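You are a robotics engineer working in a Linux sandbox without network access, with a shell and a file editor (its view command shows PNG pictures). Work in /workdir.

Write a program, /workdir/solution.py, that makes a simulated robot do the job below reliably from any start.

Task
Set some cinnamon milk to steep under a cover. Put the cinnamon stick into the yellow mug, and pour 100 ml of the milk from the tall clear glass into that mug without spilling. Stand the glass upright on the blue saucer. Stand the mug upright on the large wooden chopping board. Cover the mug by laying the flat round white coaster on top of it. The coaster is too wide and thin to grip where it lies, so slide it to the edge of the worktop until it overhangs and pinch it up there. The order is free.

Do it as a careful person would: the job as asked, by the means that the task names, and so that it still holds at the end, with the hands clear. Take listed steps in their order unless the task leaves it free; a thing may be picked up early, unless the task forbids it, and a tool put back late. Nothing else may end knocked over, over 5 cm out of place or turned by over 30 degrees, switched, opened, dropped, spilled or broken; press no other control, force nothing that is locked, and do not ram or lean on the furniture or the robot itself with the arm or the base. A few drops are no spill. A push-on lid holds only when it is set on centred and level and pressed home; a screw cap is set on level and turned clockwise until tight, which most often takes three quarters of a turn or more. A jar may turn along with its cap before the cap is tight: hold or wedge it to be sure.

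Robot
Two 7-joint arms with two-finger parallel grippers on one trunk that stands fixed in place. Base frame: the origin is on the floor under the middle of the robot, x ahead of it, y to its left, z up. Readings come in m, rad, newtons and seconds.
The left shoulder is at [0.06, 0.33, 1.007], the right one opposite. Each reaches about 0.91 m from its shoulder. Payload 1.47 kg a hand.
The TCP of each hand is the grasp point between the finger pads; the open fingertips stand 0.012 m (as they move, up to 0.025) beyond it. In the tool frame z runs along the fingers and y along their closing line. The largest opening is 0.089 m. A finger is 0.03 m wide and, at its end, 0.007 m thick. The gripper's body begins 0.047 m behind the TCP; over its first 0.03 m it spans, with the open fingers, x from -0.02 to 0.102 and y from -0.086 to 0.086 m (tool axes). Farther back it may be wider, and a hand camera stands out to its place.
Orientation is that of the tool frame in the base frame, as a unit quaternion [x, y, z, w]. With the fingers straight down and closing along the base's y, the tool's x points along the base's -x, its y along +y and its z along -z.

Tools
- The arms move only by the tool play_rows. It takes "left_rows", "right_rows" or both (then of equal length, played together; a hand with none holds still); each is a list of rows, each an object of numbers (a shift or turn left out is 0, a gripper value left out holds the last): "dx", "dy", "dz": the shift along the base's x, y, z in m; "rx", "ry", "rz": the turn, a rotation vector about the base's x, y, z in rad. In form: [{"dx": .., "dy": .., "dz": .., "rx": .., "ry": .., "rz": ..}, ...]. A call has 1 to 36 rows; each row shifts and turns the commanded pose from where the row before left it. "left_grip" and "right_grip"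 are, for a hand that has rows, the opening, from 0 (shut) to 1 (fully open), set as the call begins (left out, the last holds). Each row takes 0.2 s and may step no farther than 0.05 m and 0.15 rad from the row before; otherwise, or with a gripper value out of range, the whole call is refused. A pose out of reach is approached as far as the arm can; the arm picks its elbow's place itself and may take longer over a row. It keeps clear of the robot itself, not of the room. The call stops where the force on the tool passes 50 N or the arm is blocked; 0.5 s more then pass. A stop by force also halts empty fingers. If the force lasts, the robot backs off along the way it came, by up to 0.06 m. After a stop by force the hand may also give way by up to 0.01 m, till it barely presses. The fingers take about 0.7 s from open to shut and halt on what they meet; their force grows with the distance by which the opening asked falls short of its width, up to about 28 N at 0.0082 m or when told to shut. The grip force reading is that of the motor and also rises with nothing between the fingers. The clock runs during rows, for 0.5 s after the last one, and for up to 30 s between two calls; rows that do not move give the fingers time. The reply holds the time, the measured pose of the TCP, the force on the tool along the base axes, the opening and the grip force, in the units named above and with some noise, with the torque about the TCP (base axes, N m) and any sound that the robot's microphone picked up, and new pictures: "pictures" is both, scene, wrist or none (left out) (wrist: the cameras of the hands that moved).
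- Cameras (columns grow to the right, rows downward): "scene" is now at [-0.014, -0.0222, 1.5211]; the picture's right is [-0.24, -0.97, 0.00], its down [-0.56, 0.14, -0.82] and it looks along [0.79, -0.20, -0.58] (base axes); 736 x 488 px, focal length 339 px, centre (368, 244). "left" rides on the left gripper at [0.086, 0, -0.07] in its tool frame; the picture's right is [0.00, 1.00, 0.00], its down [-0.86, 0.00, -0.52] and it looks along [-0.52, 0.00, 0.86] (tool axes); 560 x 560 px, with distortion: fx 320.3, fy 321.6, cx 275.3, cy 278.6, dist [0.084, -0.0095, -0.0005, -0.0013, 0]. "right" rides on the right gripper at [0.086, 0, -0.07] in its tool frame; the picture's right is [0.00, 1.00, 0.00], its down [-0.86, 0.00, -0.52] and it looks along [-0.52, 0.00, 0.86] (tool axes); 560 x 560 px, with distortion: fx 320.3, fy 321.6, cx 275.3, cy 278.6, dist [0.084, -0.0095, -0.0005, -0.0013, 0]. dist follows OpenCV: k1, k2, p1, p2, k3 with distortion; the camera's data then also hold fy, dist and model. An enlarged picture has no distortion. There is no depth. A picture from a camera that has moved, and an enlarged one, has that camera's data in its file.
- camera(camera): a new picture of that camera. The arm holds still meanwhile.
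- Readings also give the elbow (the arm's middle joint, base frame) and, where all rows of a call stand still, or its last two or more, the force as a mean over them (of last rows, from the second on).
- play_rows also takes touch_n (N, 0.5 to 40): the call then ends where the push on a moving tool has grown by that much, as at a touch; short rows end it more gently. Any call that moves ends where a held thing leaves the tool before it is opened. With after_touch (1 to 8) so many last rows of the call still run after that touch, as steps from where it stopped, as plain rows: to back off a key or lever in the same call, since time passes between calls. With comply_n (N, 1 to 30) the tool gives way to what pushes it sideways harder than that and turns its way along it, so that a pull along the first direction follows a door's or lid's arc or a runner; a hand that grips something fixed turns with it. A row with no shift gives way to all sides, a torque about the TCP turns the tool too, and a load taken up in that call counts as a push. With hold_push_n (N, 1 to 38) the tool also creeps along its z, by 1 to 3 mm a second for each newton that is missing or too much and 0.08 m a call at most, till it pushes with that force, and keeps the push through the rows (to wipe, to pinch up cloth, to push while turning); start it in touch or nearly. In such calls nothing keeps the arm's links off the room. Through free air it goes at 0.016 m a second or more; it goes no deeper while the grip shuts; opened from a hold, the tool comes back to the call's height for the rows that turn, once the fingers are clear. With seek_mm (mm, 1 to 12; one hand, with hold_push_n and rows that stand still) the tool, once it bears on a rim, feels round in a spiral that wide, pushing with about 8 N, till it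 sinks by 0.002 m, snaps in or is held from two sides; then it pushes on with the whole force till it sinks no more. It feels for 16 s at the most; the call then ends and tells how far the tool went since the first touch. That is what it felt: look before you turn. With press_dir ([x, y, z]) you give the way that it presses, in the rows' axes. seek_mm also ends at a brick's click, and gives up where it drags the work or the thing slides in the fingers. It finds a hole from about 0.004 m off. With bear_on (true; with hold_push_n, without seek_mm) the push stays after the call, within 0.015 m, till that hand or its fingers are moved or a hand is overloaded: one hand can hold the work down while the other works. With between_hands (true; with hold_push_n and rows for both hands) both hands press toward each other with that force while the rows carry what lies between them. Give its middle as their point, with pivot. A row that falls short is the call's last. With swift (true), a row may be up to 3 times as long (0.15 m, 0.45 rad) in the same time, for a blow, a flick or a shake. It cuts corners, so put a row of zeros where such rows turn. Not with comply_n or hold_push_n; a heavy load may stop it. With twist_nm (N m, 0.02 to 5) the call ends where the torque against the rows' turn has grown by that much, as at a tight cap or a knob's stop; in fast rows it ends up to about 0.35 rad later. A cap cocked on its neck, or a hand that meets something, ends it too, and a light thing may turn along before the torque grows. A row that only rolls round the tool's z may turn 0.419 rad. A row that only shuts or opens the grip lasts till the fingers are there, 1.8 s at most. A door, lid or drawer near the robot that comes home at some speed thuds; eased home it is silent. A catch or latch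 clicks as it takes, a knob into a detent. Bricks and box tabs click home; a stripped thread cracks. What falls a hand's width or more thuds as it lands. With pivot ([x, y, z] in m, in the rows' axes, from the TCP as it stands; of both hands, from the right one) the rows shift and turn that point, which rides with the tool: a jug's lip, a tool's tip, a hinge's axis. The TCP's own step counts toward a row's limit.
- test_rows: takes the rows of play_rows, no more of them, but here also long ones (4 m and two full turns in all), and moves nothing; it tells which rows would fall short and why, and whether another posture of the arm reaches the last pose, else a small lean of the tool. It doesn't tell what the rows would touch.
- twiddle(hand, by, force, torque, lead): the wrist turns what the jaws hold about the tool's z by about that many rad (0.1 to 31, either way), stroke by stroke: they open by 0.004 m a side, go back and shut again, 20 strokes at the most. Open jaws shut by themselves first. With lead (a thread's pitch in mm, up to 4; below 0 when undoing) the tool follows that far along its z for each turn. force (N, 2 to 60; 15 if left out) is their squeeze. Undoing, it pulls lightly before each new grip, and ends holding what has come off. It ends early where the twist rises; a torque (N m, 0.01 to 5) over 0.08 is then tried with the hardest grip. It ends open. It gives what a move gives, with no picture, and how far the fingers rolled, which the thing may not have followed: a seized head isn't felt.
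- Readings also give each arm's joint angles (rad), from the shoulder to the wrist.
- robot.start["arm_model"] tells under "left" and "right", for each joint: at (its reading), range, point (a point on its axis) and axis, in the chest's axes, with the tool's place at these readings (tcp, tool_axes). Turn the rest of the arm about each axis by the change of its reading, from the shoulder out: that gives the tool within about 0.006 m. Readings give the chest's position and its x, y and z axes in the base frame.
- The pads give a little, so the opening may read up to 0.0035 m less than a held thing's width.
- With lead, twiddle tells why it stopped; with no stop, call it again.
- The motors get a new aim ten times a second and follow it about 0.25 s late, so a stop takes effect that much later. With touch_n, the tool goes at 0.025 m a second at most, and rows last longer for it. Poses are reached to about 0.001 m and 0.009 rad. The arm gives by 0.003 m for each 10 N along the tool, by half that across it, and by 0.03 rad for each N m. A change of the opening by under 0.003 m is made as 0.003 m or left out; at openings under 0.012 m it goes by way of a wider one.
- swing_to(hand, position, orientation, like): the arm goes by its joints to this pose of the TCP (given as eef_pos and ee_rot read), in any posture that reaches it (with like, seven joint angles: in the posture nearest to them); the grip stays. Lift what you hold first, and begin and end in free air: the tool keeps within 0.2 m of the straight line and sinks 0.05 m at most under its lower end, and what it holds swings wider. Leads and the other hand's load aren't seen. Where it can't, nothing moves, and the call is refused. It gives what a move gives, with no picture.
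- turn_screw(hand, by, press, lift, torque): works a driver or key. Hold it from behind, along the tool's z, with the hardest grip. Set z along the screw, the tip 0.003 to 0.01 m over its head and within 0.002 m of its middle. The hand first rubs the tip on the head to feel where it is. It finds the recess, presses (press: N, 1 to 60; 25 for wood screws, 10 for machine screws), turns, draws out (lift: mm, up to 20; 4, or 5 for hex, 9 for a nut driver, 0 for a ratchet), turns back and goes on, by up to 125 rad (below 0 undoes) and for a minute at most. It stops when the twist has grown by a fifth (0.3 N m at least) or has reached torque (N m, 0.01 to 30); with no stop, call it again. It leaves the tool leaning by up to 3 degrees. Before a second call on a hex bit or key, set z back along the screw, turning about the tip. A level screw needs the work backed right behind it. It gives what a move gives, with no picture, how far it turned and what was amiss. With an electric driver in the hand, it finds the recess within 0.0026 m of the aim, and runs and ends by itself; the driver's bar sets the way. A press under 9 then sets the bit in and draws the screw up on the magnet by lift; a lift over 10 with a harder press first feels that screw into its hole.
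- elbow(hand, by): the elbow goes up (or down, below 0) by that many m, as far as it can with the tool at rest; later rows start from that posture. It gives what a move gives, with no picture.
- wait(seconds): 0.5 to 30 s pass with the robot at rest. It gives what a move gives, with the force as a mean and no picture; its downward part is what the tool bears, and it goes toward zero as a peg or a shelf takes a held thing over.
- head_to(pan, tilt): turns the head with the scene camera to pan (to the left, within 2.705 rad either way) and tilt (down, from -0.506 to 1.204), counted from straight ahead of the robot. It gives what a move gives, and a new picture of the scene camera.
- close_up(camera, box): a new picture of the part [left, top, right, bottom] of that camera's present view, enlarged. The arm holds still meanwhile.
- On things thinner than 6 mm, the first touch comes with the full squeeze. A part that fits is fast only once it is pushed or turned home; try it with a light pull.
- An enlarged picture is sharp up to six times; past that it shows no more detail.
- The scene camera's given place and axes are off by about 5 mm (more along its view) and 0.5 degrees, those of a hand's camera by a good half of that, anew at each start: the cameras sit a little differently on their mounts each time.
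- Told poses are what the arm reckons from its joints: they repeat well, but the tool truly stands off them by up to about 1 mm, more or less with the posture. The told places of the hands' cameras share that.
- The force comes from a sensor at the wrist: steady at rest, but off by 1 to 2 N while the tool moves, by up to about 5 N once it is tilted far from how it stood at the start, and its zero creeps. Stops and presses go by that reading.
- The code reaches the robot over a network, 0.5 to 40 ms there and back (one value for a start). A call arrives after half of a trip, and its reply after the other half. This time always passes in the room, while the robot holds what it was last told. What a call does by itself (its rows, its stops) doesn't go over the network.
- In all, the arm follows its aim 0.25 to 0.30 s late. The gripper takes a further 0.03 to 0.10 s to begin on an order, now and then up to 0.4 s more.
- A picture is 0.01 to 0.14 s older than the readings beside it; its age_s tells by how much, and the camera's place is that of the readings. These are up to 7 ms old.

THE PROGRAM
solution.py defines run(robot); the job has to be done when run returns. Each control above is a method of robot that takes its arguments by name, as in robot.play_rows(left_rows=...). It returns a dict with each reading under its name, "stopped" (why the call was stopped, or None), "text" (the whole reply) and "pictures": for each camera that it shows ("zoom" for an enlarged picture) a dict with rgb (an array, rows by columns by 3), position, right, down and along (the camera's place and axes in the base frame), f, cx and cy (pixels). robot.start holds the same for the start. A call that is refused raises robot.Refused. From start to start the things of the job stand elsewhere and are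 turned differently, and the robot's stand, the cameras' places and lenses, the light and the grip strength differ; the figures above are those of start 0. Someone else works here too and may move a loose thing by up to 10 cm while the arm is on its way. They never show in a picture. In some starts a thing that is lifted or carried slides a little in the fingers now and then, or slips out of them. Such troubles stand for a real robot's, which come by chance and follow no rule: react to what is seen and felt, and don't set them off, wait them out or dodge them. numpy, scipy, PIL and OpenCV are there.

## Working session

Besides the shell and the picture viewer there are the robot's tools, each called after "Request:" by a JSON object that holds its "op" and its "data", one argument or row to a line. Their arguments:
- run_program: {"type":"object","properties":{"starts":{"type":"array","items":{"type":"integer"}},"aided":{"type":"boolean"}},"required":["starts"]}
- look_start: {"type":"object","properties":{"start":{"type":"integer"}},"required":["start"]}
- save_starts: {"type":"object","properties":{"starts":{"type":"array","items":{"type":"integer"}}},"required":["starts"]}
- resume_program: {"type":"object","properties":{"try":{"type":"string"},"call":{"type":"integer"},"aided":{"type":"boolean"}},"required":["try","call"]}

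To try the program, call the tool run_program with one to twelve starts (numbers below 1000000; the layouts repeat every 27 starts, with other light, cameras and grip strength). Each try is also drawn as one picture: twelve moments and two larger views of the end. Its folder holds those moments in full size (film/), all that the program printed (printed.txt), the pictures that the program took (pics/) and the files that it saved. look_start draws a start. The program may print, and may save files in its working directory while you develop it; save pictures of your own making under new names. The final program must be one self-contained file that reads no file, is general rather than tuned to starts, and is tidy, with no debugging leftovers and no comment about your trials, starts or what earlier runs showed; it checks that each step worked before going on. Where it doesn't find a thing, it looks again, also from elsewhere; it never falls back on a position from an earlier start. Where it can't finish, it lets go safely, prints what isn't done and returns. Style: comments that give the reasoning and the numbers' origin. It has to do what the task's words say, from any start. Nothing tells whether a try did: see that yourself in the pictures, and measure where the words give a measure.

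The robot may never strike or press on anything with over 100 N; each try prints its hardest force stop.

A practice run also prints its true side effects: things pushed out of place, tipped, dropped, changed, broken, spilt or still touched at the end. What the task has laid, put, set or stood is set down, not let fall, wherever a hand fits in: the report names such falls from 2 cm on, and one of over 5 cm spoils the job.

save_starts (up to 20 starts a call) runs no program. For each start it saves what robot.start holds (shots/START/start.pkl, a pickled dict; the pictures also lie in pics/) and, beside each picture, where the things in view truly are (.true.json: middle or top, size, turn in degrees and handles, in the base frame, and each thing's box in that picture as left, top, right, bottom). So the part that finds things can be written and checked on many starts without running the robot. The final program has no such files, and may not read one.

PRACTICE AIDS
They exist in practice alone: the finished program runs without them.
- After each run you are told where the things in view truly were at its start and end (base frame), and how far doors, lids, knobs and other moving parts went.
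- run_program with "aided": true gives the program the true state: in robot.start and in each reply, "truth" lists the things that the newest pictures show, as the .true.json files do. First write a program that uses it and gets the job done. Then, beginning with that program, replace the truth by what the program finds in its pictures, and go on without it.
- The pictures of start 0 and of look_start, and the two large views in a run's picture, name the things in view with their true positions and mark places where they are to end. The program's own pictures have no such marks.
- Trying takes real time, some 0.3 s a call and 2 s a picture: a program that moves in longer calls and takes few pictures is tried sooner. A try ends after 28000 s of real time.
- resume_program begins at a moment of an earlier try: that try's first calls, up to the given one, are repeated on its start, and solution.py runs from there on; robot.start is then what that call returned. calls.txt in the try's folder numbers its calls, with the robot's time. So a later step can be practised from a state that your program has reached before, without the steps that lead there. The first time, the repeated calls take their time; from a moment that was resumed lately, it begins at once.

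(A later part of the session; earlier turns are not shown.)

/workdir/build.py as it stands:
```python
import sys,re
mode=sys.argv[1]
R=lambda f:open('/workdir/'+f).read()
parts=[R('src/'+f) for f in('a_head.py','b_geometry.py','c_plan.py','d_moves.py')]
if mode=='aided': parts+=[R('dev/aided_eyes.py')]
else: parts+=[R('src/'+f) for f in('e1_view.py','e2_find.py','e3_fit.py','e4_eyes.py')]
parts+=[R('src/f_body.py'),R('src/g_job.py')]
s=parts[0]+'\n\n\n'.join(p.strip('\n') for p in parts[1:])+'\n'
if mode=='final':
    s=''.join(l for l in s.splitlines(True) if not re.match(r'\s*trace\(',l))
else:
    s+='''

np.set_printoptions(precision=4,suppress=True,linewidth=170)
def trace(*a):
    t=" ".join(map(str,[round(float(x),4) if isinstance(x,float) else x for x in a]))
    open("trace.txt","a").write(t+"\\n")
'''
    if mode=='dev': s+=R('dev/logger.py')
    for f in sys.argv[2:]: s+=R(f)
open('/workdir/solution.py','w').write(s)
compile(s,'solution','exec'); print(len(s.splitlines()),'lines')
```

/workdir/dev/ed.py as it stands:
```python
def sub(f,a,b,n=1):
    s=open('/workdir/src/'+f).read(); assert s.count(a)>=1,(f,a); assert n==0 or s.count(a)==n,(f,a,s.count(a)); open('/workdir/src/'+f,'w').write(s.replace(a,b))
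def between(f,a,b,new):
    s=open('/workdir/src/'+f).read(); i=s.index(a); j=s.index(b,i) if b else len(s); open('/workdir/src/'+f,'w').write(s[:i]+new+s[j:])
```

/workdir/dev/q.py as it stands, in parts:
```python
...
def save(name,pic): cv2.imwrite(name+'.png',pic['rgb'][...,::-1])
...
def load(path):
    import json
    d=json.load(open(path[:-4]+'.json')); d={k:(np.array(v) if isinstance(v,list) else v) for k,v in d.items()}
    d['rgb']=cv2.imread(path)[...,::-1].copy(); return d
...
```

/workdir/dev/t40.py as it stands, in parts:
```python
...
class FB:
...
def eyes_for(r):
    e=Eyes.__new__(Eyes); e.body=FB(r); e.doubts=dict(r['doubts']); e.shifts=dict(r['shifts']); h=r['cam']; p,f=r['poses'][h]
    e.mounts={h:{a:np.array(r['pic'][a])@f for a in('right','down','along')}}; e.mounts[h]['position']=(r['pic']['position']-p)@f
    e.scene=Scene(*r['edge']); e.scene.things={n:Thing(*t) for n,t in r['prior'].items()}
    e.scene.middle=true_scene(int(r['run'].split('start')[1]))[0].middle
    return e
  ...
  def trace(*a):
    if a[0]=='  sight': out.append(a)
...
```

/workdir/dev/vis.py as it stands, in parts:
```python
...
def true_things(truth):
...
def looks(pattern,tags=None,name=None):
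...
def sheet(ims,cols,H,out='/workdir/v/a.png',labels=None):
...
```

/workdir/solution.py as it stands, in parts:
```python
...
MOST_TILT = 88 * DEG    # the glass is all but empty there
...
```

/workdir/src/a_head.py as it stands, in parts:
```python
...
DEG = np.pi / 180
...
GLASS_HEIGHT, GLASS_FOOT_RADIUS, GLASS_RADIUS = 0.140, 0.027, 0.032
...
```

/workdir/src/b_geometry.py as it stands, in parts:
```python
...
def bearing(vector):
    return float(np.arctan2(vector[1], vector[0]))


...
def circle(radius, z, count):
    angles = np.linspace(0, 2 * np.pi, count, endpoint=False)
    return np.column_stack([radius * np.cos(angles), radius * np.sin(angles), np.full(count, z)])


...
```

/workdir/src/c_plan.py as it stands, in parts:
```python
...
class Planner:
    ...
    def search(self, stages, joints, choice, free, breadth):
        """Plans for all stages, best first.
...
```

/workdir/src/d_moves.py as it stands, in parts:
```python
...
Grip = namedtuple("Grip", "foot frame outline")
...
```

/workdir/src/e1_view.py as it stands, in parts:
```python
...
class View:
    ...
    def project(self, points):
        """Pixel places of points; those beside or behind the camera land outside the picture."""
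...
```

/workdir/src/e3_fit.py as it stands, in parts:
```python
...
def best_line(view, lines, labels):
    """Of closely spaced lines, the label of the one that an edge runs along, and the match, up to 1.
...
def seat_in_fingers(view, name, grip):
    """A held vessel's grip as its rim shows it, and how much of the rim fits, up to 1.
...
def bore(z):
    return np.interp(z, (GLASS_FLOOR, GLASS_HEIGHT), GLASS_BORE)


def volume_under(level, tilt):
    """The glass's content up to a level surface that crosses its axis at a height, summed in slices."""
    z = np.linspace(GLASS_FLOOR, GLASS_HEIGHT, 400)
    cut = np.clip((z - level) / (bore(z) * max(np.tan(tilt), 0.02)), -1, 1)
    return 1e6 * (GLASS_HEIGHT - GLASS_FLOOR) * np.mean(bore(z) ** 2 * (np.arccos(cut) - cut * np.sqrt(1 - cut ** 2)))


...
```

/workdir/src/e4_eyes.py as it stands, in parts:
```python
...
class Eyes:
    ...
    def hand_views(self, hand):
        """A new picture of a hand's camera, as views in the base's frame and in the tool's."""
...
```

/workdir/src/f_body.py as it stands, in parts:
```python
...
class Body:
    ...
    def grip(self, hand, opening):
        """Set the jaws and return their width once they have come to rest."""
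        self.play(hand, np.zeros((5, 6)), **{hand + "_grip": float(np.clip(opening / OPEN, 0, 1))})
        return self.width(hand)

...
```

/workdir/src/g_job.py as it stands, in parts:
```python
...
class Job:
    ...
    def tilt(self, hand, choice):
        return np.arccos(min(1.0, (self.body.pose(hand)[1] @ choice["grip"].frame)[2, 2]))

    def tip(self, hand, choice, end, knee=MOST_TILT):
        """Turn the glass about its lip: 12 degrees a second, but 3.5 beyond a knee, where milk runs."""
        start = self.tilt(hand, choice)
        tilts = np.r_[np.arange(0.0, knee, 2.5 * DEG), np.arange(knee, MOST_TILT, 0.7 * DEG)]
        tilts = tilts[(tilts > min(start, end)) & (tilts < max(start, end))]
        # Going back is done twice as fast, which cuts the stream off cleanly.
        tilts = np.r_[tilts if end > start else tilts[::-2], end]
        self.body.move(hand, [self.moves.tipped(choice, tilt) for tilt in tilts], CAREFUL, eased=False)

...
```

View /workdir/v/a.png

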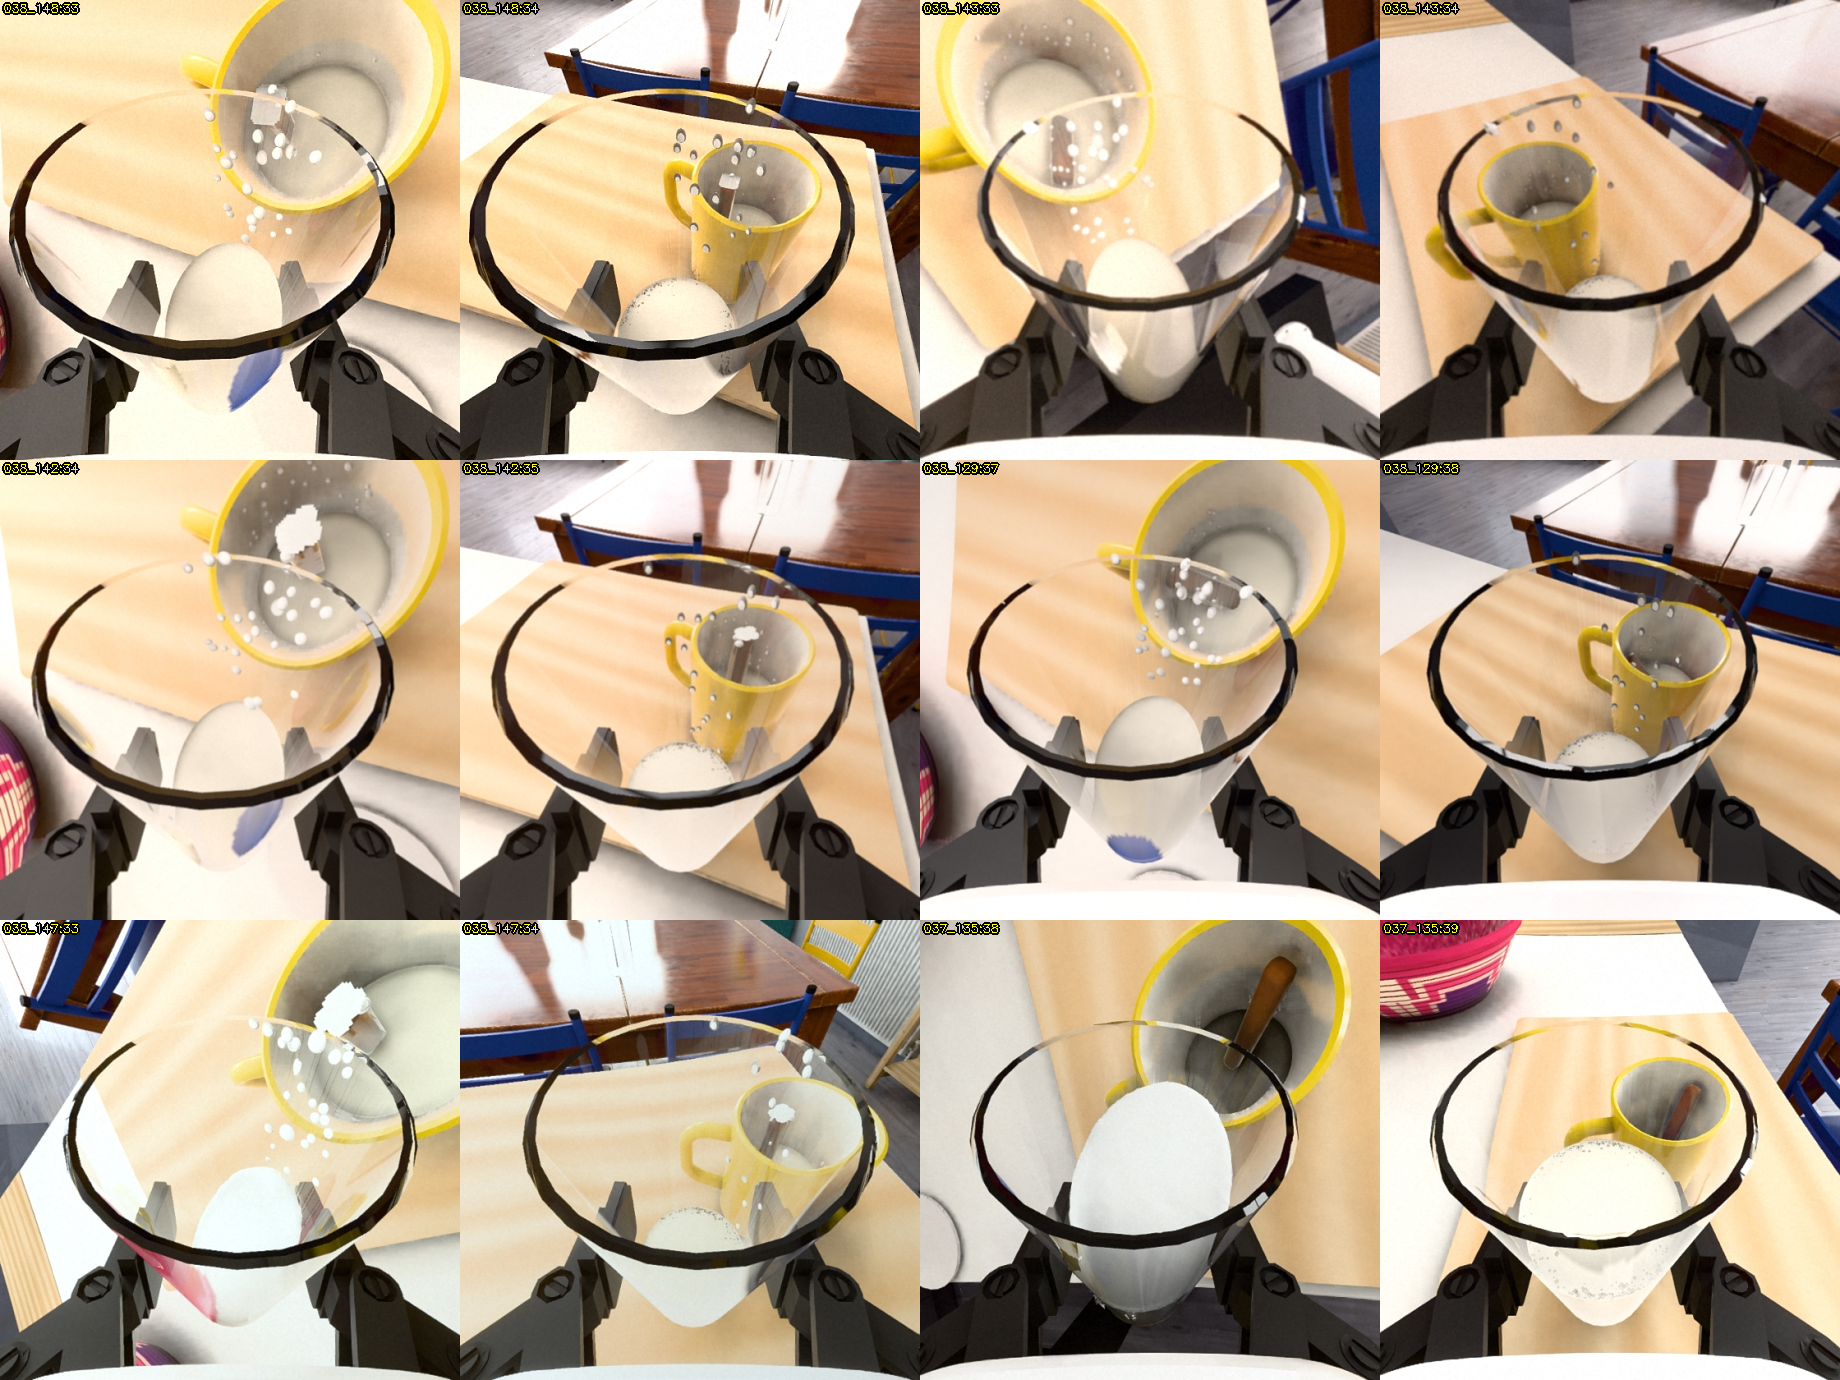

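```bash
cd /workdir/dev; export OMP_NUM_THREADS=1; cat > t74.py <<'E'
# collect knee pictures with the outcome of the pour that followed
exec(open('t40.py').read().split("if __name__")[0])
out=[]
for d in sorted(glob.glob('/workdir/runs/'+sys.argv[1])):
    try: t=open(d+'/trace.txt').read()
    except: continue
    R=None
    for m in re.finditer(r'^tilt (\S+) (\S+) keep (\S+) slant (\S+)',t,re.M):
        end,act,keep,slant=map(float,m.groups())
        before=t[:m.start()]; after=t[m.end():]; n=re.search(r'^tilt',after,re.M); after=after[:n.start()] if n else after
        g=[(float(a),float(b)) for a,b in re.findall(r'^gauge (\S+) (\S+)',after,re.M) if float(b)>.48]
        if not g: continue
        gs=[float(a) for a,b in re.findall(r'^gauge (\S+) (\S+)',before,re.M) if float(b)>.48]
        s=re.search(r'seat glass \S+ \[(.*?)\] (\S+)',after); slid=np.array(list(map(float,s.group(1).split())))
        k=int(re.findall(r'^PIC (\d+) \w+ \S*pour/unshifted',before,re.M)[-1])
        R=R or list(looks(d.split('/')[-1])); r=R[k-1]
        k2=int(re.findall(r'^PIC (\d+) ',after,re.M)[0])
        out.append(dict(r=r,r2=R[k2-1],r3=R[k2],r0=[q for q in R[:k-1] if q['tag']=='seat'][-1],end=end,act=act,keep=keep,slant=slant,V0=gs[-1],V1=g[0][0],slid=slid))
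pickle.dump(out,open(sys.argv[2],'wb')); print(len(out))
E
(python t74.py '03[1234]_start*' /tmp/k1.pkl & python t74.py '03[678]_start*' /tmp/k2.pkl; wait) 2>&1 | tail
```

```text
Traceback (most recent call last):
  File "/workdir/dev/t74.py", line 15, in <module>
    k=int(re.findall(r'^PIC (\d+) \w+ \S*pour/unshifted',before,re.M)[-1])
          ~~~~~~~~~~~~~~~~~~~~~~~~~~~~~~~~~~~~~~~~~~~~~~~~~~~~~~~~~~~^^^^
IndexError: list index out of range
42
```

```bash
cd /workdir/dev; export OMP_NUM_THREADS=1; python t74.py '03[234]_start*' /tmp/k1.pkl 2>&1 | tail -3; cat > t75.py <<'E'
exec(open('t40.py').read().split("if __name__")[0])
D=pickle.load(open('/tmp/k1.pkl','rb'))+pickle.load(open('/tmp/k2.pkl','rb'))
def level_at(volume,tilt):
    levels=np.linspace(-0.05,GLASS_HEIGHT,60)
    return float(np.interp(volume,[volume_under(l,tilt) for l in levels],levels))
def tilt_seen(view,grip,up,volume,half=50):
    up=up@grip.frame; told=np.arccos(up[2]); toward=bearing(-up)
    angles=toward+np.linspace(-half,half,60)*DEG
    tilts=told+np.arange(-6,6,0.1)*DEG
    ls=np.interp(tilts,tilts[::17],[level_at(volume,t) for t in tilts[::17]])
    lines=[]
    for t,l in zip(tilts,ls):
        z=np.full(len(angles),l)
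        for _ in range(4): z=l+bore(z)*np.tan(t)*np.cos(angles-toward)
        lines.append(np.column_stack([bore(z)*np.cos(angles),bore(z)*np.sin(angles),z]))
    lines=np.array(lines)@grip.frame.T+grip.foot
    found,match=best_line(view,lines[:,None],tilts)
    return found-told,match,lines[np.argmin(np.abs(tilts-found))],lines[60],told
if __name__=='__main__':
  rows=[];ims=[];lab=[]
  for d in D:
    r=d['r']; e=eyes_for(r); view,near=e.hand_views(r['cam']); grip,share=seat_in_fingers(near,'glass',Grip(*r['grip']))
    up=r['poses'][r['cam']][1][2]
    dl,match,line,nom,told=tilt_seen(near,grip,up,d['V0'])
    err=d['keep']-d['V1']
    rows.append((dl/DEG,match,err,d['act']-d['end'],np.linalg.norm(d['slid']),told/DEG,d['V0'],d['keep'],d['slant'],d['slid'][0]))
    print(r['id'],np.round(rows[-1],3))
    im=np.ascontiguousarray(near.rgb.astype(np.uint8))
    for L_,col in ((line,(255,0,0)),(nom,(0,0,255))):
        for p in near.project(L_[::4]): cv2.circle(im,tuple(int(x) for x in p),1,col,-1)
    ims.append(im[60:400,110:450]); lab.append(r['id'])
  sheet(ims[::4][:20],5,340,labels=lab[::4])
  a=np.array(rows); np.save('/tmp/k.npy',a); k=(a[:,4]<0.002)&(a[:,6]>110)
  X=np.c_[np.ones(k.sum()),a[k,0],a[k,3]]; c=np.linalg.lstsq(X,a[k,2],rcond=None)[0]; print(k.sum(),c,a[k,2].std(),(a[k,2]-X@c).std(),a[k,0].mean(),a[k,0].std())
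E
python t75.py
```

```text
37
032_11:31 [ -3.241   0.483  -0.155  -0.111   0.001  58.213 141.35   41.35  -28.      0.   ]
032_13:30 [ -1.653   0.891   0.599   0.246   0.001  59.446 129.483  29.483 -28.     -0.001]
032_14:31 [ -3.159   0.883  -5.403   0.001   0.     58.777 136.25   36.25  -28.     -0.   ]
032_15:33 [  1.33    0.405   4.071   0.081   0.     52.788 171.196  71.196 -28.     -0.   ]
032_16:32 [ -0.262   0.603   5.015  -0.056   0.     51.184 180.165  80.165 -28.     -0.   ]
032_17:30 [ -2.954   0.521   0.608   0.14    0.     53.295 167.775  67.775  45.     -0.   ]
032_5:57 [ -2.631   0.762  -2.764  -0.096   0.002  50.302 183.508  84.343 -45.     -0.002]
032_6:40 [ -1.717   0.893   0.885   0.013   0.     57.085 146.584  46.584 -28.     -0.   ]
033_0:39 [ -2.803   0.292   2.032   0.138   0.     56.069 155.751  55.751 -45.     -0.   ]
033_1:52 [ -2.993   0.805  -1.751  -0.118   0.004  53.838 167.23   66.882  28.      0.004]
033_2:35 [ -4.604   0.714  -0.695  -0.067   0.     59.113 132.801  32.801 -28.     -0.   ]
033_20:30 [ -3.726   0.624   2.128  -0.131   0.001  56.754 150.333  50.333 -28.     -0.001]
033_21:39 [ -2.22    0.858  -2.148  -0.2     0.     59.636 128.988  28.988 -28.     -0.   ]
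033_22:32 [ -3.599   0.642  -0.529   0.384   0.     59.153 132.459  32.459 -28.     -0.   ]
033_23:55 [ -2.209   0.631   6.854  -0.181   0.     57.547 144.15   44.15  -28.     -0.   ]
033_24:35 [ -3.474   0.727   0.85   -0.131   0.001  57.66  145.082  45.082 -28.     -0.001]
033_25:30 [ -2.536   0.801  -1.642  -0.169   0.     59.185 131.197  31.197 -28.     -0.   ]
033_26:59 [ -1.606   0.662   7.896   0.248   0.     50.423 185.475  84.243 -45.     -0.   ]
033_3:30 [ -2.623   0.74    0.017  -0.086   0.     58.005 141.954  41.954 -28.     -0.   ]
033_4:30 [ -3.156   0.661 -13.857  -0.209   0.003  57.01  148.906  48.906 -28.      0.003]
033_4:45 [ -1.199   0.718   2.509  -0.21    0.     67.566  64.442  48.906 -28.     -0.   ]
034_108:31 [ -4.722   0.313  -3.417  -0.034   0.008  52.865 171.76   71.76   28.      0.008]
034_109:31 [ -2.885   0.415   7.875   0.223   0.     52.352 174.314  74.314  58.      0.   ]
034_110:32 [ -1.711   0.547 -23.784   0.258   0.012  52.004 176.452  76.452 -28.      0.012]
034_110:47 [ -2.006   0.707  -0.604  -0.246   0.     63.125 101.401  76.452 -28.     -0.   ]
034_111:31 [ -3.578   0.622 -15.915  -0.247   0.004  54.115 167.062  67.062 -28.      0.004]
034_111:77 [ -1.313   0.884   4.09    0.272   0.     65.135  83.423  67.062 -28.     -0.   ]
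034_112:33 [ -4.719   0.851 -30.207  -0.076   0.015  49.938 186.458  86.458 -28.      0.015]
034_112:59 [ -1.688   0.487  -0.895   0.194   0.     61.413 116.93   86.458 -28.     -0.   ]
034_113:34 [ -1.856   0.375   0.81   -0.245   0.001  53.496 170.246  70.246 -45.     -0.   ]
034_115:35 [ -2.861   0.909  -1.93    0.017   0.     54.743 161.38   61.38  -28.     -0.   ]
034_116:31 [ -4.201   0.486  -0.236   0.328   0.     57.245 147.106  47.106 -45.     -0.   ]
034_118:35 [ -2.069   0.375   2.866  -0.088   0.     53.92  166.276  66.276 -45.     -0.   ]
034_120:34 [ -3.162   0.617  -3.934  -0.064   0.001  53.41  170.488  70.488 -45.     -0.001]
034_126:34 [ -4.33    0.66  -17.78    0.036   0.013  59.58  131.239  31.239 -28.      0.013]
034_126:78 [ -1.605   0.77   -1.904  -0.262   0.     69.271  50.58   31.239 -28.     -0.   ]
034_127:32 [ -3.646   0.743   1.966   0.141   0.     50.726 181.815  81.815 -28.     -0.   ]
036_114:72 [ -2.286   0.852  -7.431   0.188   0.002  51.246 179.079  78.784 -28.     -0.002]
036_114:87 [ -1.831   0.583   5.155  -0.066   0.     64.8    87.215  78.784 -28.     -0.   ]
036_116:31 [ -3.117   0.476   1.546   0.369   0.     57.379 146.872  46.872  28.     -0.   ]
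036_117:51 [ -2.692   0.82   -0.163   0.181   0.     56.392 152.089  52.089 -28.     -0.   ]
036_119:46 [ -2.937   0.87    1.      0.061   0.     58.228 141.711  41.711 -28.     -0.   ]
036_121:32 [ -2.755   0.851  -3.687  -0.239   0.     56.538 152.223  52.223 -28.     -0.   ]
036_122:59 [ -4.552   0.626   5.578   0.225   0.     49.979 186.476  86.476 -28.     -0.   ]
036_123:37 [ -4.005   0.744  -2.181  -0.053   0.     54.733 164.713  64.713 -28.     -0.   ]
036_124:34 [ -2.818   0.926  -3.431  -0.084   0.     58.579 139.598  39.598 -28.     -0.   ]
036_125:79 [ -3.334   0.571  -0.201  -0.141   0.001  56.429 153.42   54.633  45.     -0.   ]
036_128:32 [ -2.004   0.849  -3.502  -0.273   0.     51.222 179.91   79.91  -28.     -0.   ]
036_129:38 [ -3.04    0.868   3.812  -0.038   0.     50.913 181.735  81.735 -28.     -0.   ]
036_130:36 [ -2.39    0.64   -2.86   -0.088   0.01   57.812 144.259  44.259 -28.      0.01 ]
037_125:69 [ -2.697   0.597  -9.731  -0.101   0.005  56.209 154.62   54.62  -45.      0.005]
037_125:85 [ -0.668   0.416   2.42    0.085   0.     67.604  65.458  54.62  -45.     -0.   ]
037_131:31 [ -1.971   0.345 -15.786   0.214   0.009  58.172 141.508  41.508 -28.      0.009]
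037_131:47 [ -0.766   0.306   0.907   0.17    0.     68.559  57.438  41.508 -28.     -0.   ]
037_132:64 [ -2.042   0.713  -4.312   0.03    0.001  55.205 161.29   61.29  -28.     -0.001]
037_133:31 [ -3.862   0.866   3.779   0.112   0.     55.034 160.124  60.124 -28.     -0.   ]
037_134:81 [ -4.743   0.311   5.831  -0.236   0.002  58.976 133.958  38.707 -45.     -0.002]
037_135:62 [ -2.787   0.546  -3.321  -0.189   0.     51.172 180.837  81.622  28.     -0.   ]
037_136:36 [ -3.375   0.435  -8.223  -0.143   0.     58.048 142.784  42.784  28.     -0.   ]
037_136:54 [-2.37   0.454 -0.31   0.169  0.    69.355 50.344 42.784 28.     0.   ]
037_137:57 [ -5.173   0.621   4.211  -0.05    0.     56.982 145.789  44.933 -28.     -0.   ]
037_138:32 [ -2.79    0.848  -1.933  -0.187   0.     56.804 149.952  49.952 -28.      0.   ]
037_139:31 [ -4.217   0.714 -12.391   0.052   0.008  58.372 136.501  36.501 -28.      0.008]
037_139:47 [ -2.369   0.763  -4.752  -0.259   0.     69.548  50.021  36.501 -28.     -0.   ]
037_140:31 [ -4.734   0.336  -1.591  -0.377   0.     54.812 163.195  63.195 -45.     -0.   ]
037_141:41 [ -2.726   0.924   2.419   0.155   0.     55.916 154.435  54.435 -28.     -0.   ]
038_129:35 [ -3.446   0.741   0.151   0.168   0.     50.945 181.118  81.118 -28.      0.   ]
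038_137:32 [ -2.502   0.9     3.891  -0.012   0.     57.688 144.838  44.838 -28.     -0.   ]
038_138:69 [ -2.949   0.903   0.933   0.162   0.     56.795 149.866  50.066 -28.      0.   ]
038_142:32 [ -0.38    0.739  -3.998  -0.184   0.     54.564 164.124  64.124 -28.      0.   ]
038_143:31 [ -2.204   0.729   7.073   0.117   0.001  51.797 176.996  76.996  28.      0.   ]
038_144:33 [ -3.036   0.778  -1.37    0.111   0.001  50.971 181.144  81.144 -28.      0.001]
038_145:31 [ -1.798   0.663  -3.736   0.186   0.     52.55  173.912  73.912 -45.     -0.   ]
038_146:55 [ -1.544   0.605   2.947  -0.076   0.     54.741 161.638  61.638 -28.     -0.   ]
038_147:31 [ -3.001   0.674  -8.531   0.035   0.001  57.88  143.702  43.702 -45.     -0.001]
038_147:47 [ -3.742   0.31   -2.322  -0.21    0.     69.489  51.049  43.702 -45.     -0.   ]
038_148:31 [ -2.436   0.678   8.744   0.29    0.001  50.272 184.321  84.321 -28.     -0.001]
038_149:31 [ -2.493   0.835   3.946   0.116   0.     54.653 161.013  61.013 -28.      0.   ]
038_150:34 [ -2.39    0.886   2.351  -0.056   0.     56.977 148.869  48.869 -28.     -0.   ]
58 [0.6991 0.1248 5.9643] 3.917493342580015 3.77257696628356 -2.7586900057185093 1.0990309245263794
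```

View /workdir/v/a.png

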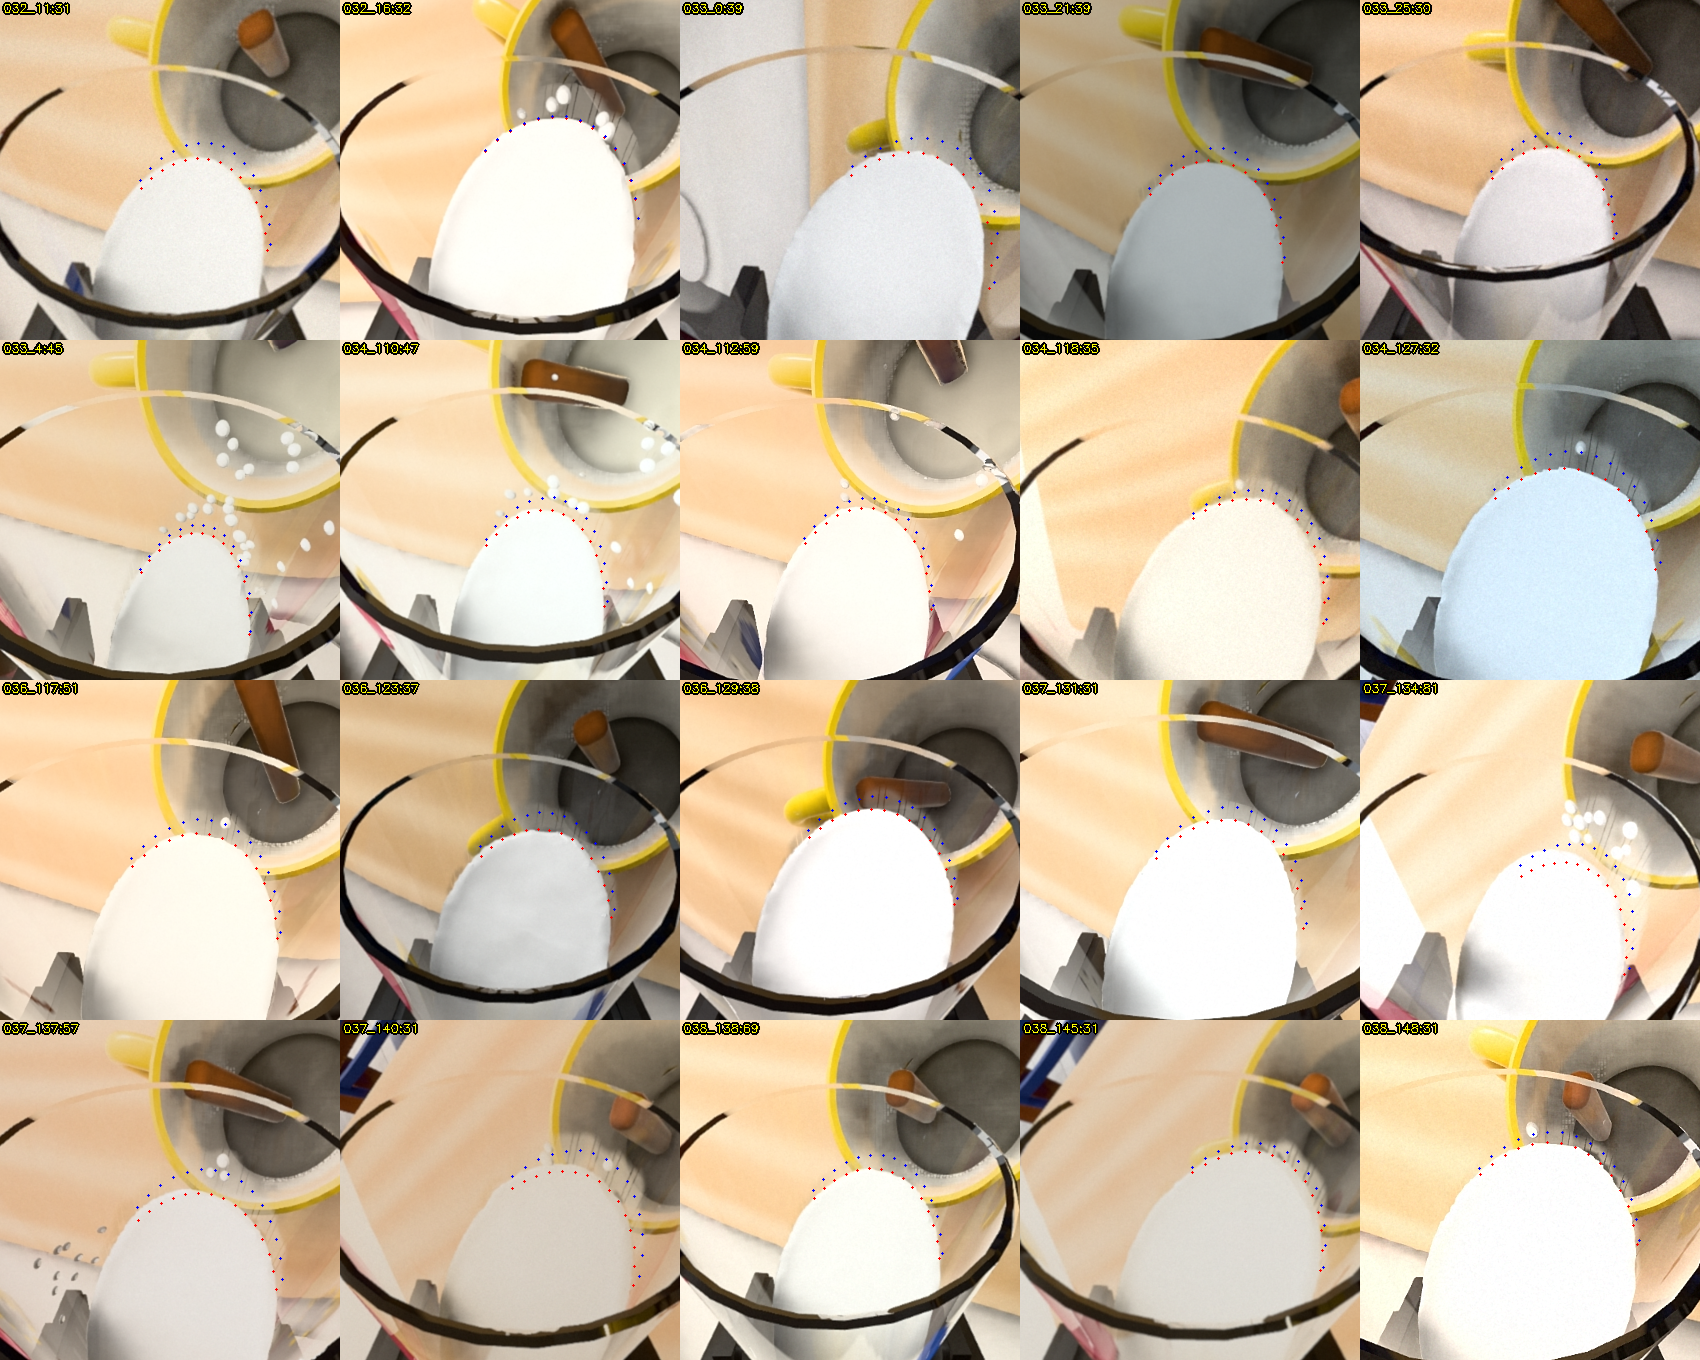

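```bash
cd /workdir/dev; export OMP_NUM_THREADS=1; cat > t76.py <<'E'
exec(open('t40.py').read().split("if __name__")[0])
D=pickle.load(open('/tmp/k1.pkl','rb'))+pickle.load(open('/tmp/k2.pkl','rb'))
rows=[];cache={}
for d in D:
    r=d['r']; k=int(r['id'].split(':')[1]); h=r['cam']
    R=[]
    with open('/workdir/runs/'+r['run']+'/looks.pkl','rb') as f:
        for i in range(k): q=pickle.load(f); q['pic']=None; R.append(q)
    seats=[q for q in R if q['tag']=='seat' and 'pick_vessel' in q['stack']][-2:]
    g=Grip(*r['grip']); Rk=r['poses'][h][1]; ua=g.frame[:,2]; tilt=lambda u:np.arccos((Rk@u)[2]/np.linalg.norm(u))/DEG
    u=seats[0]['poses'][h][1][2]; uy=u*(1,0,1); ux=ua+u*(0,1,0)
    # yaw of the facets against the jaws
    T=true_things(seats[0]['truth']); yaw=(T['glass'].yaw-bearing(seats[0]['poses'][h][1][:,2]))/DEG if 'glass' in T else np.nan
    rows.append((d['keep']-d['V1'],d['act']-d['end'],tilt(uy)-tilt(ua),tilt(ux)-tilt(ua),np.linalg.norm(d['slid']),d['V0'],d['keep'],d['slant'],yaw,seats[0]['widths'][h],d['slid'][0]*1000,d['slid'][1]*1000,np.arcsin(-seats[0]['poses'][h][1][2,2])/DEG))
    print(r['id'],np.round(rows[-1],3))
a=np.array(rows); np.save('/tmp/k.npy',a); k=(a[:,4]<0.002)
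for cols in ([1],[1,2],[1,2,3],[1,2,3,10],[1,2,3,10,6]):
    X=np.c_[np.ones(k.sum()),a[k][:,cols]]; c=np.linalg.lstsq(X,a[k,0],rcond=None)[0]; print(cols,k.sum(),c,a[k,0].std(),(a[k,0]-X@c).std())
print(a[k].std(0))
E
python t76.py
```

```text
032_11:31 [ -0.155  -0.111  -0.097  -0.054   0.001 141.35   41.35  -28.     63.533   0.059   0.3    -0.6    20.11 ]
032_13:30 [  0.599   0.246   0.312   0.076   0.001 129.483  29.483 -28.     -2.812   0.057  -0.6    -0.2    19.648]
032_14:31 [ -5.403   0.001  -0.181   0.128   0.    136.25   36.25  -28.     -7.002   0.058  -0.3    -0.1    20.205]
032_15:33 [  4.071   0.081  -0.062   0.023   0.    171.196  71.196 -28.    -85.649   0.059  -0.4    -0.     20.07 ]
032_16:32 [  5.015  -0.056   0.133   0.071   0.    180.165  80.165 -28.    131.896   0.059  -0.2    -0.     19.85 ]
032_17:30 [  0.608   0.14    0.097  -0.067   0.    167.775  67.775  45.     39.216   0.058  -0.2     0.     19.862]
032_5:57 [  -2.764   -0.096    0.101    0.095    0.002  183.508   84.343  -45.    -109.517    0.057   -1.8      0.1     25.858]
032_6:40 [  0.885   0.013  -0.013  -0.053   0.    146.584  46.584 -28.    -79.278   0.058  -0.2    -0.     20.014]
033_0:39 [  2.032   0.138   0.137   0.089   0.    155.751  55.751 -45.    -44.65    0.059  -0.2    -0.1    19.806]
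033_1:52 [ -1.751  -0.118  -0.046   0.005   0.004 167.23   66.882  28.     75.289   0.058   4.      0.1    20.052]
033_2:35 [ -0.695  -0.067   0.064  -0.106   0.    132.801  32.801 -28.    176.238   0.058  -0.     -0.1    19.927]
033_20:30 [   2.128   -0.131   -0.105    0.053    0.001  150.333   50.333  -28.    -169.098    0.059   -0.7      0.      20.118]
033_21:39 [ -2.148  -0.2     0.074  -0.025   0.    128.988  28.988 -28.    -10.355   0.059  -0.2    -0.     19.916]
033_22:32 [  -0.529    0.384   -0.034    0.08     0.     132.459   32.459  -28.    -146.183    0.057   -0.3     -0.1     20.038]
033_23:55 [  6.854  -0.181   0.104  -0.038   0.    144.15   44.15  -28.     96.693   0.059  -0.1    -0.     19.882]
033_24:35 [  0.85   -0.131   0.418  -0.097   0.001 145.082  45.082 -28.    137.373   0.058  -1.1    -0.2    19.528]
033_25:30 [ -1.642  -0.169   0.066  -0.091   0.    131.197  31.197 -28.    -91.238   0.06   -0.1     0.     19.926]
033_26:59 [  7.896   0.248  -0.035  -0.006   0.    185.475  84.243 -45.     35.559   0.057  -0.     -0.     26.049]
033_3:30 [   0.017   -0.086    0.105    0.032    0.     141.954   41.954  -28.    -164.887    0.059   -0.3      0.      19.881]
033_4:30 [-13.857  -0.209  -0.005   0.017   0.003 148.906  48.906 -28.    -33.108   0.058   3.1     0.6    20.006]
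033_4:45 [  2.509  -0.21    0.078  -0.084   0.     64.442  48.906 -28.    -65.912   0.058  -0.2     0.1    19.911]
034_108:31 [ -3.417  -0.034   0.044  -0.      0.008 171.76   71.76   28.     14.602   0.059   7.5     0.4    19.95 ]
034_109:31 [  7.875   0.223   0.06    0.251   0.    174.314  74.314  58.    130.226   0.059   0.2     0.     19.888]
034_110:32 [-23.784   0.258  -0.087  -0.154   0.012 176.452  76.452 -28.    175.973   0.058  12.3    -1.     20.098]
034_110:47 [ -0.604  -0.246  -0.263  -0.059   0.    101.401  76.452 -28.    126.65    0.059  -0.2     0.     20.297]
034_111:31 [ -15.915   -0.247    0.112    0.125    0.004  167.062   67.062  -28.    -165.096    0.059    4.1      0.2     19.873]
034_111:77 [  4.09    0.272  -0.007   0.088   0.     83.423  67.062 -28.    138.025   0.058  -0.2    -0.     20.008]
034_112:33 [-30.207  -0.076  -0.063   0.072   0.015 186.458  86.458 -28.    -32.985   0.058  15.2     0.6    20.071]
034_112:59 [ -0.895   0.194   0.053   0.046   0.    116.93   86.458 -28.    -49.257   0.059  -0.3     0.     19.94 ]
034_113:34 [   0.81    -0.245   -0.15     0.188    0.001  170.246   70.246  -45.    -110.488    0.057   -0.      -0.1     20.212]
034_115:35 [ -1.93    0.017  -0.098   0.126   0.    161.38   61.38  -28.    122.056   0.059  -0.2    -0.     20.112]
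034_116:31 [ -0.236   0.328   0.093  -0.354   0.    147.106  47.106 -45.     -3.425   0.058  -0.1    -0.     19.869]
034_118:35 [  2.866  -0.088  -0.043   0.37    0.    166.276  66.276 -45.    -85.358   0.059  -0.2    -0.     20.06 ]
034_120:34 [ -3.934  -0.064  -0.029  -0.051   0.001 170.488  70.488 -45.    111.286   0.058  -0.6     0.2    20.041]
034_126:34 [-17.78    0.036   0.131  -0.186   0.013 131.239  31.239 -28.     36.022   0.056  12.9     0.1    19.851]
034_126:78 [ -1.904  -0.262   0.238  -0.006   0.     50.58   31.239 -28.     10.824   0.059  -0.2     0.     19.731]
034_127:32 [  1.966   0.141   0.013   0.007   0.    181.815  81.815 -28.    -95.981   0.059  -0.3     0.1    19.985]
036_114:72 [  -7.431    0.188   -0.08     0.185    0.002  179.079   78.784  -28.    -150.8      0.058   -1.6     -0.7     20.09 ]
036_114:87 [  5.155  -0.066  -0.075  -0.009   0.     87.215  78.784 -28.    -81.324   0.059  -0.1    -0.1    20.085]
036_116:31 [  1.546   0.369  -0.355   0.083   0.    146.872  46.872  28.    -18.186   0.06   -0.1     0.     20.401]
036_117:51 [ -0.163   0.181   0.173   0.152   0.    152.089  52.089 -28.    160.442   0.06   -0.2     0.     19.803]
036_119:46 [  1.      0.061  -0.277  -0.129   0.    141.711  41.711 -28.     64.336   0.058  -0.2    -0.1    20.314]
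036_121:32 [ -3.687  -0.239  -0.07   -0.055   0.    152.223  52.223 -28.     -3.27    0.058  -0.2    -0.1    20.079]
036_122:59 [  5.578   0.225  -0.099   0.123   0.    186.476  86.476 -28.     -7.017   0.058  -0.1    -0.     20.112]
036_123:37 [ -2.181  -0.053   0.012  -0.067   0.    164.713  64.713 -28.    -85.854   0.059  -0.2    -0.1    19.986]
036_124:34 [ -3.431  -0.084   0.051   0.077   0.    139.598  39.598 -28.    132.317   0.059  -0.3    -0.1    19.942]
036_125:79 [ -0.201  -0.141   0.213   0.078   0.001 153.42   54.633  45.     -0.797   0.057  -0.5     0.1    19.698]
036_128:32 [  -3.502   -0.273   -0.115   -0.008    0.     179.91    79.91   -28.    -168.959    0.059   -0.1      0.      20.131]
036_129:38 [  3.812  -0.038  -0.061   0.024   0.    181.735  81.735 -28.    -11.253   0.059  -0.3    -0.     20.069]
036_130:36 [  -2.86    -0.088    0.109    0.103    0.01   144.259   44.259  -28.    -145.845    0.057    9.8     -0.3     19.876]
037_125:69 [ -9.731  -0.101   0.087  -0.268   0.005 154.62   54.62  -45.    129.986   0.059   5.3    -0.2    19.876]
037_125:85 [  2.42    0.085   0.184  -0.231   0.     65.458  54.62  -45.    140.205   0.058  -0.1    -0.1    25.739]
037_131:31 [-15.786   0.214  -0.04    0.017   0.009 141.508  41.508 -28.     97.962   0.059   9.     -0.8    20.045]
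037_131:47 [  0.907   0.17   -0.296  -0.117   0.     57.438  41.508 -28.    101.226   0.058  -0.2    -0.1    20.333]
037_132:64 [ -4.312   0.03   -0.158   0.065   0.001 161.29   61.29  -28.    152.631   0.059  -0.7     0.9    20.179]
037_133:31 [  3.779   0.112   0.029  -0.175   0.    160.124  60.124 -28.    -92.433   0.059  -0.2    -0.     19.967]
037_134:81 [  5.831  -0.236  -0.067   0.15    0.002 133.958  38.707 -45.     33.833   0.058  -1.8     0.7    26.095]
037_135:62 [ -3.321  -0.189  -0.073  -0.069   0.    180.837  81.622  28.    -34.956   0.057  -0.1     0.1    20.083]
037_136:36 [ -8.223  -0.143  -0.092  -0.015   0.    142.784  42.784  28.     55.341   0.06   -0.1    -0.     20.103]
037_136:54 [-0.31   0.169 -0.29  -0.031  0.    50.344 42.784 28.    51.32   0.059  0.     0.    20.328]
037_137:57 [  4.211  -0.05   -0.271   0.      0.    145.789  44.933 -28.    207.815   0.058  -0.2    -0.1    20.307]
037_138:32 [  -1.933   -0.187    0.019    0.004    0.     149.952   49.952  -28.    -164.812    0.059    0.2      0.1     19.978]
037_139:31 [-12.391   0.052   0.032   0.09    0.008 136.501  36.501 -28.    -33.079   0.058   7.5     0.5    19.963]
037_139:47 [ -4.752  -0.259   0.029  -0.027   0.     50.021  36.501 -28.    -66.785   0.058  -0.4     0.1    19.967]
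037_140:31 [  -1.591   -0.377    0.153   -0.161    0.     163.195   63.195  -45.    -110.743    0.057   -0.2     -0.1     19.783]
037_141:41 [  2.419   0.155   0.065  -0.1     0.    154.435  54.435 -28.    -79.384   0.058  -0.1    -0.     19.927]
038_129:35 [  0.151   0.168   0.055  -0.175   0.    181.118  81.118 -28.    -11.414   0.059   0.4     0.     19.937]
038_137:32 [  3.891  -0.012  -0.048   0.037   0.    144.838  44.838 -28.    176.132   0.058  -0.3    -0.1    20.055]
038_138:69 [   0.933    0.162    0.243   -0.006    0.     149.866   50.066  -28.    -144.005    0.056    0.2      0.1     19.725]
038_142:32 [ -3.998  -0.184   0.021   0.031   0.    164.124  64.124 -28.    121.577   0.059   0.1    -0.     19.976]
038_143:31 [  7.073   0.117  -0.005   0.261   0.001 176.996  76.996  28.    -18.423   0.06    0.1     0.1    20.005]
038_144:33 [ -1.37    0.111  -0.001   0.1     0.001 181.144  81.144 -28.    159.422   0.06    0.6     0.4    20.002]
038_145:31 [ -3.736   0.186   0.144   0.111   0.    173.912  73.912 -45.    -85.753   0.059  -0.3    -0.1    19.796]
038_146:55 [  2.947  -0.076  -0.033  -0.017   0.    161.638  61.638 -28.     64.047   0.058  -0.3    -0.1    20.038]
038_147:31 [ -8.531   0.035   0.151  -0.048   0.001 143.702  43.702 -45.    111.443   0.058  -1.3     0.4    19.787]
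038_147:47 [ -2.322  -0.21    0.241   0.124   0.     51.049  43.702 -45.     98.965   0.059  -0.1    -0.     25.661]
038_148:31 [  8.744   0.29    0.016  -0.027   0.001 184.321  84.321 -28.     -3.346   0.058  -0.7    -0.3    19.982]
038_149:31 [  3.946   0.116   0.437  -0.1     0.    161.013  61.013 -28.     -7.046   0.058   0.2    -0.1    19.506]
038_150:34 [  2.351  -0.056   0.007  -0.115   0.    148.869  48.869 -28.    -85.545   0.059  -0.3    -0.     19.992]
[1] 68 [0.4269 6.2359] 3.7881653128423722 3.6177279290393924
[1, 2] 68 [0.4196 6.2588 0.6172] 3.7881653128423722 3.616467132072148
[1, 2, 3] 68 [0.4002 6.1839 0.8008 2.1259] 3.7881653128423722 3.6079666950434617
[1, 2, 3, 10] 68 [0.8125 5.8221 1.138  3.1313 1.5832] 3.7881653128423722 3.5462579533702394
[1, 2, 3, 10, 6] 68 [-1.5206  5.1485  1.4101  1.9814  1.5089  0.0401] 3.7881653128423722 3.484732859208412
[  3.7882   0.1802   0.1549   0.1175   0.0004  36.8537  17.1057  23.0873 102.8431   0.0008   0.4286   0.2082   1.5484]
```

```bash
cd /workdir; cp -r src dev/src_038; cp solution.py dev/solution_038.py; cd dev; cat > e.py <<'E'
from ed import *
sub('g_job.py','''        tilts = np.r_[np.arange(0.0, knee, 2.5 * DEG), np.arange(knee, MOST_TILT, 0.7 * DEG)]
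''','''        calm = max(end - 2 * DEG, knee) if end > start else MOST_TILT
        tilts = np.r_[np.arange(0.0, knee, 2.5 * DEG), np.arange(knee, calm, 0.7 * DEG), np.arange(calm, MOST_TILT, 0.15 * DEG)]
''')
E
PYTHONPATH=. python e.py; cd ..; python build.py dev
```

```text
2408 lines
```

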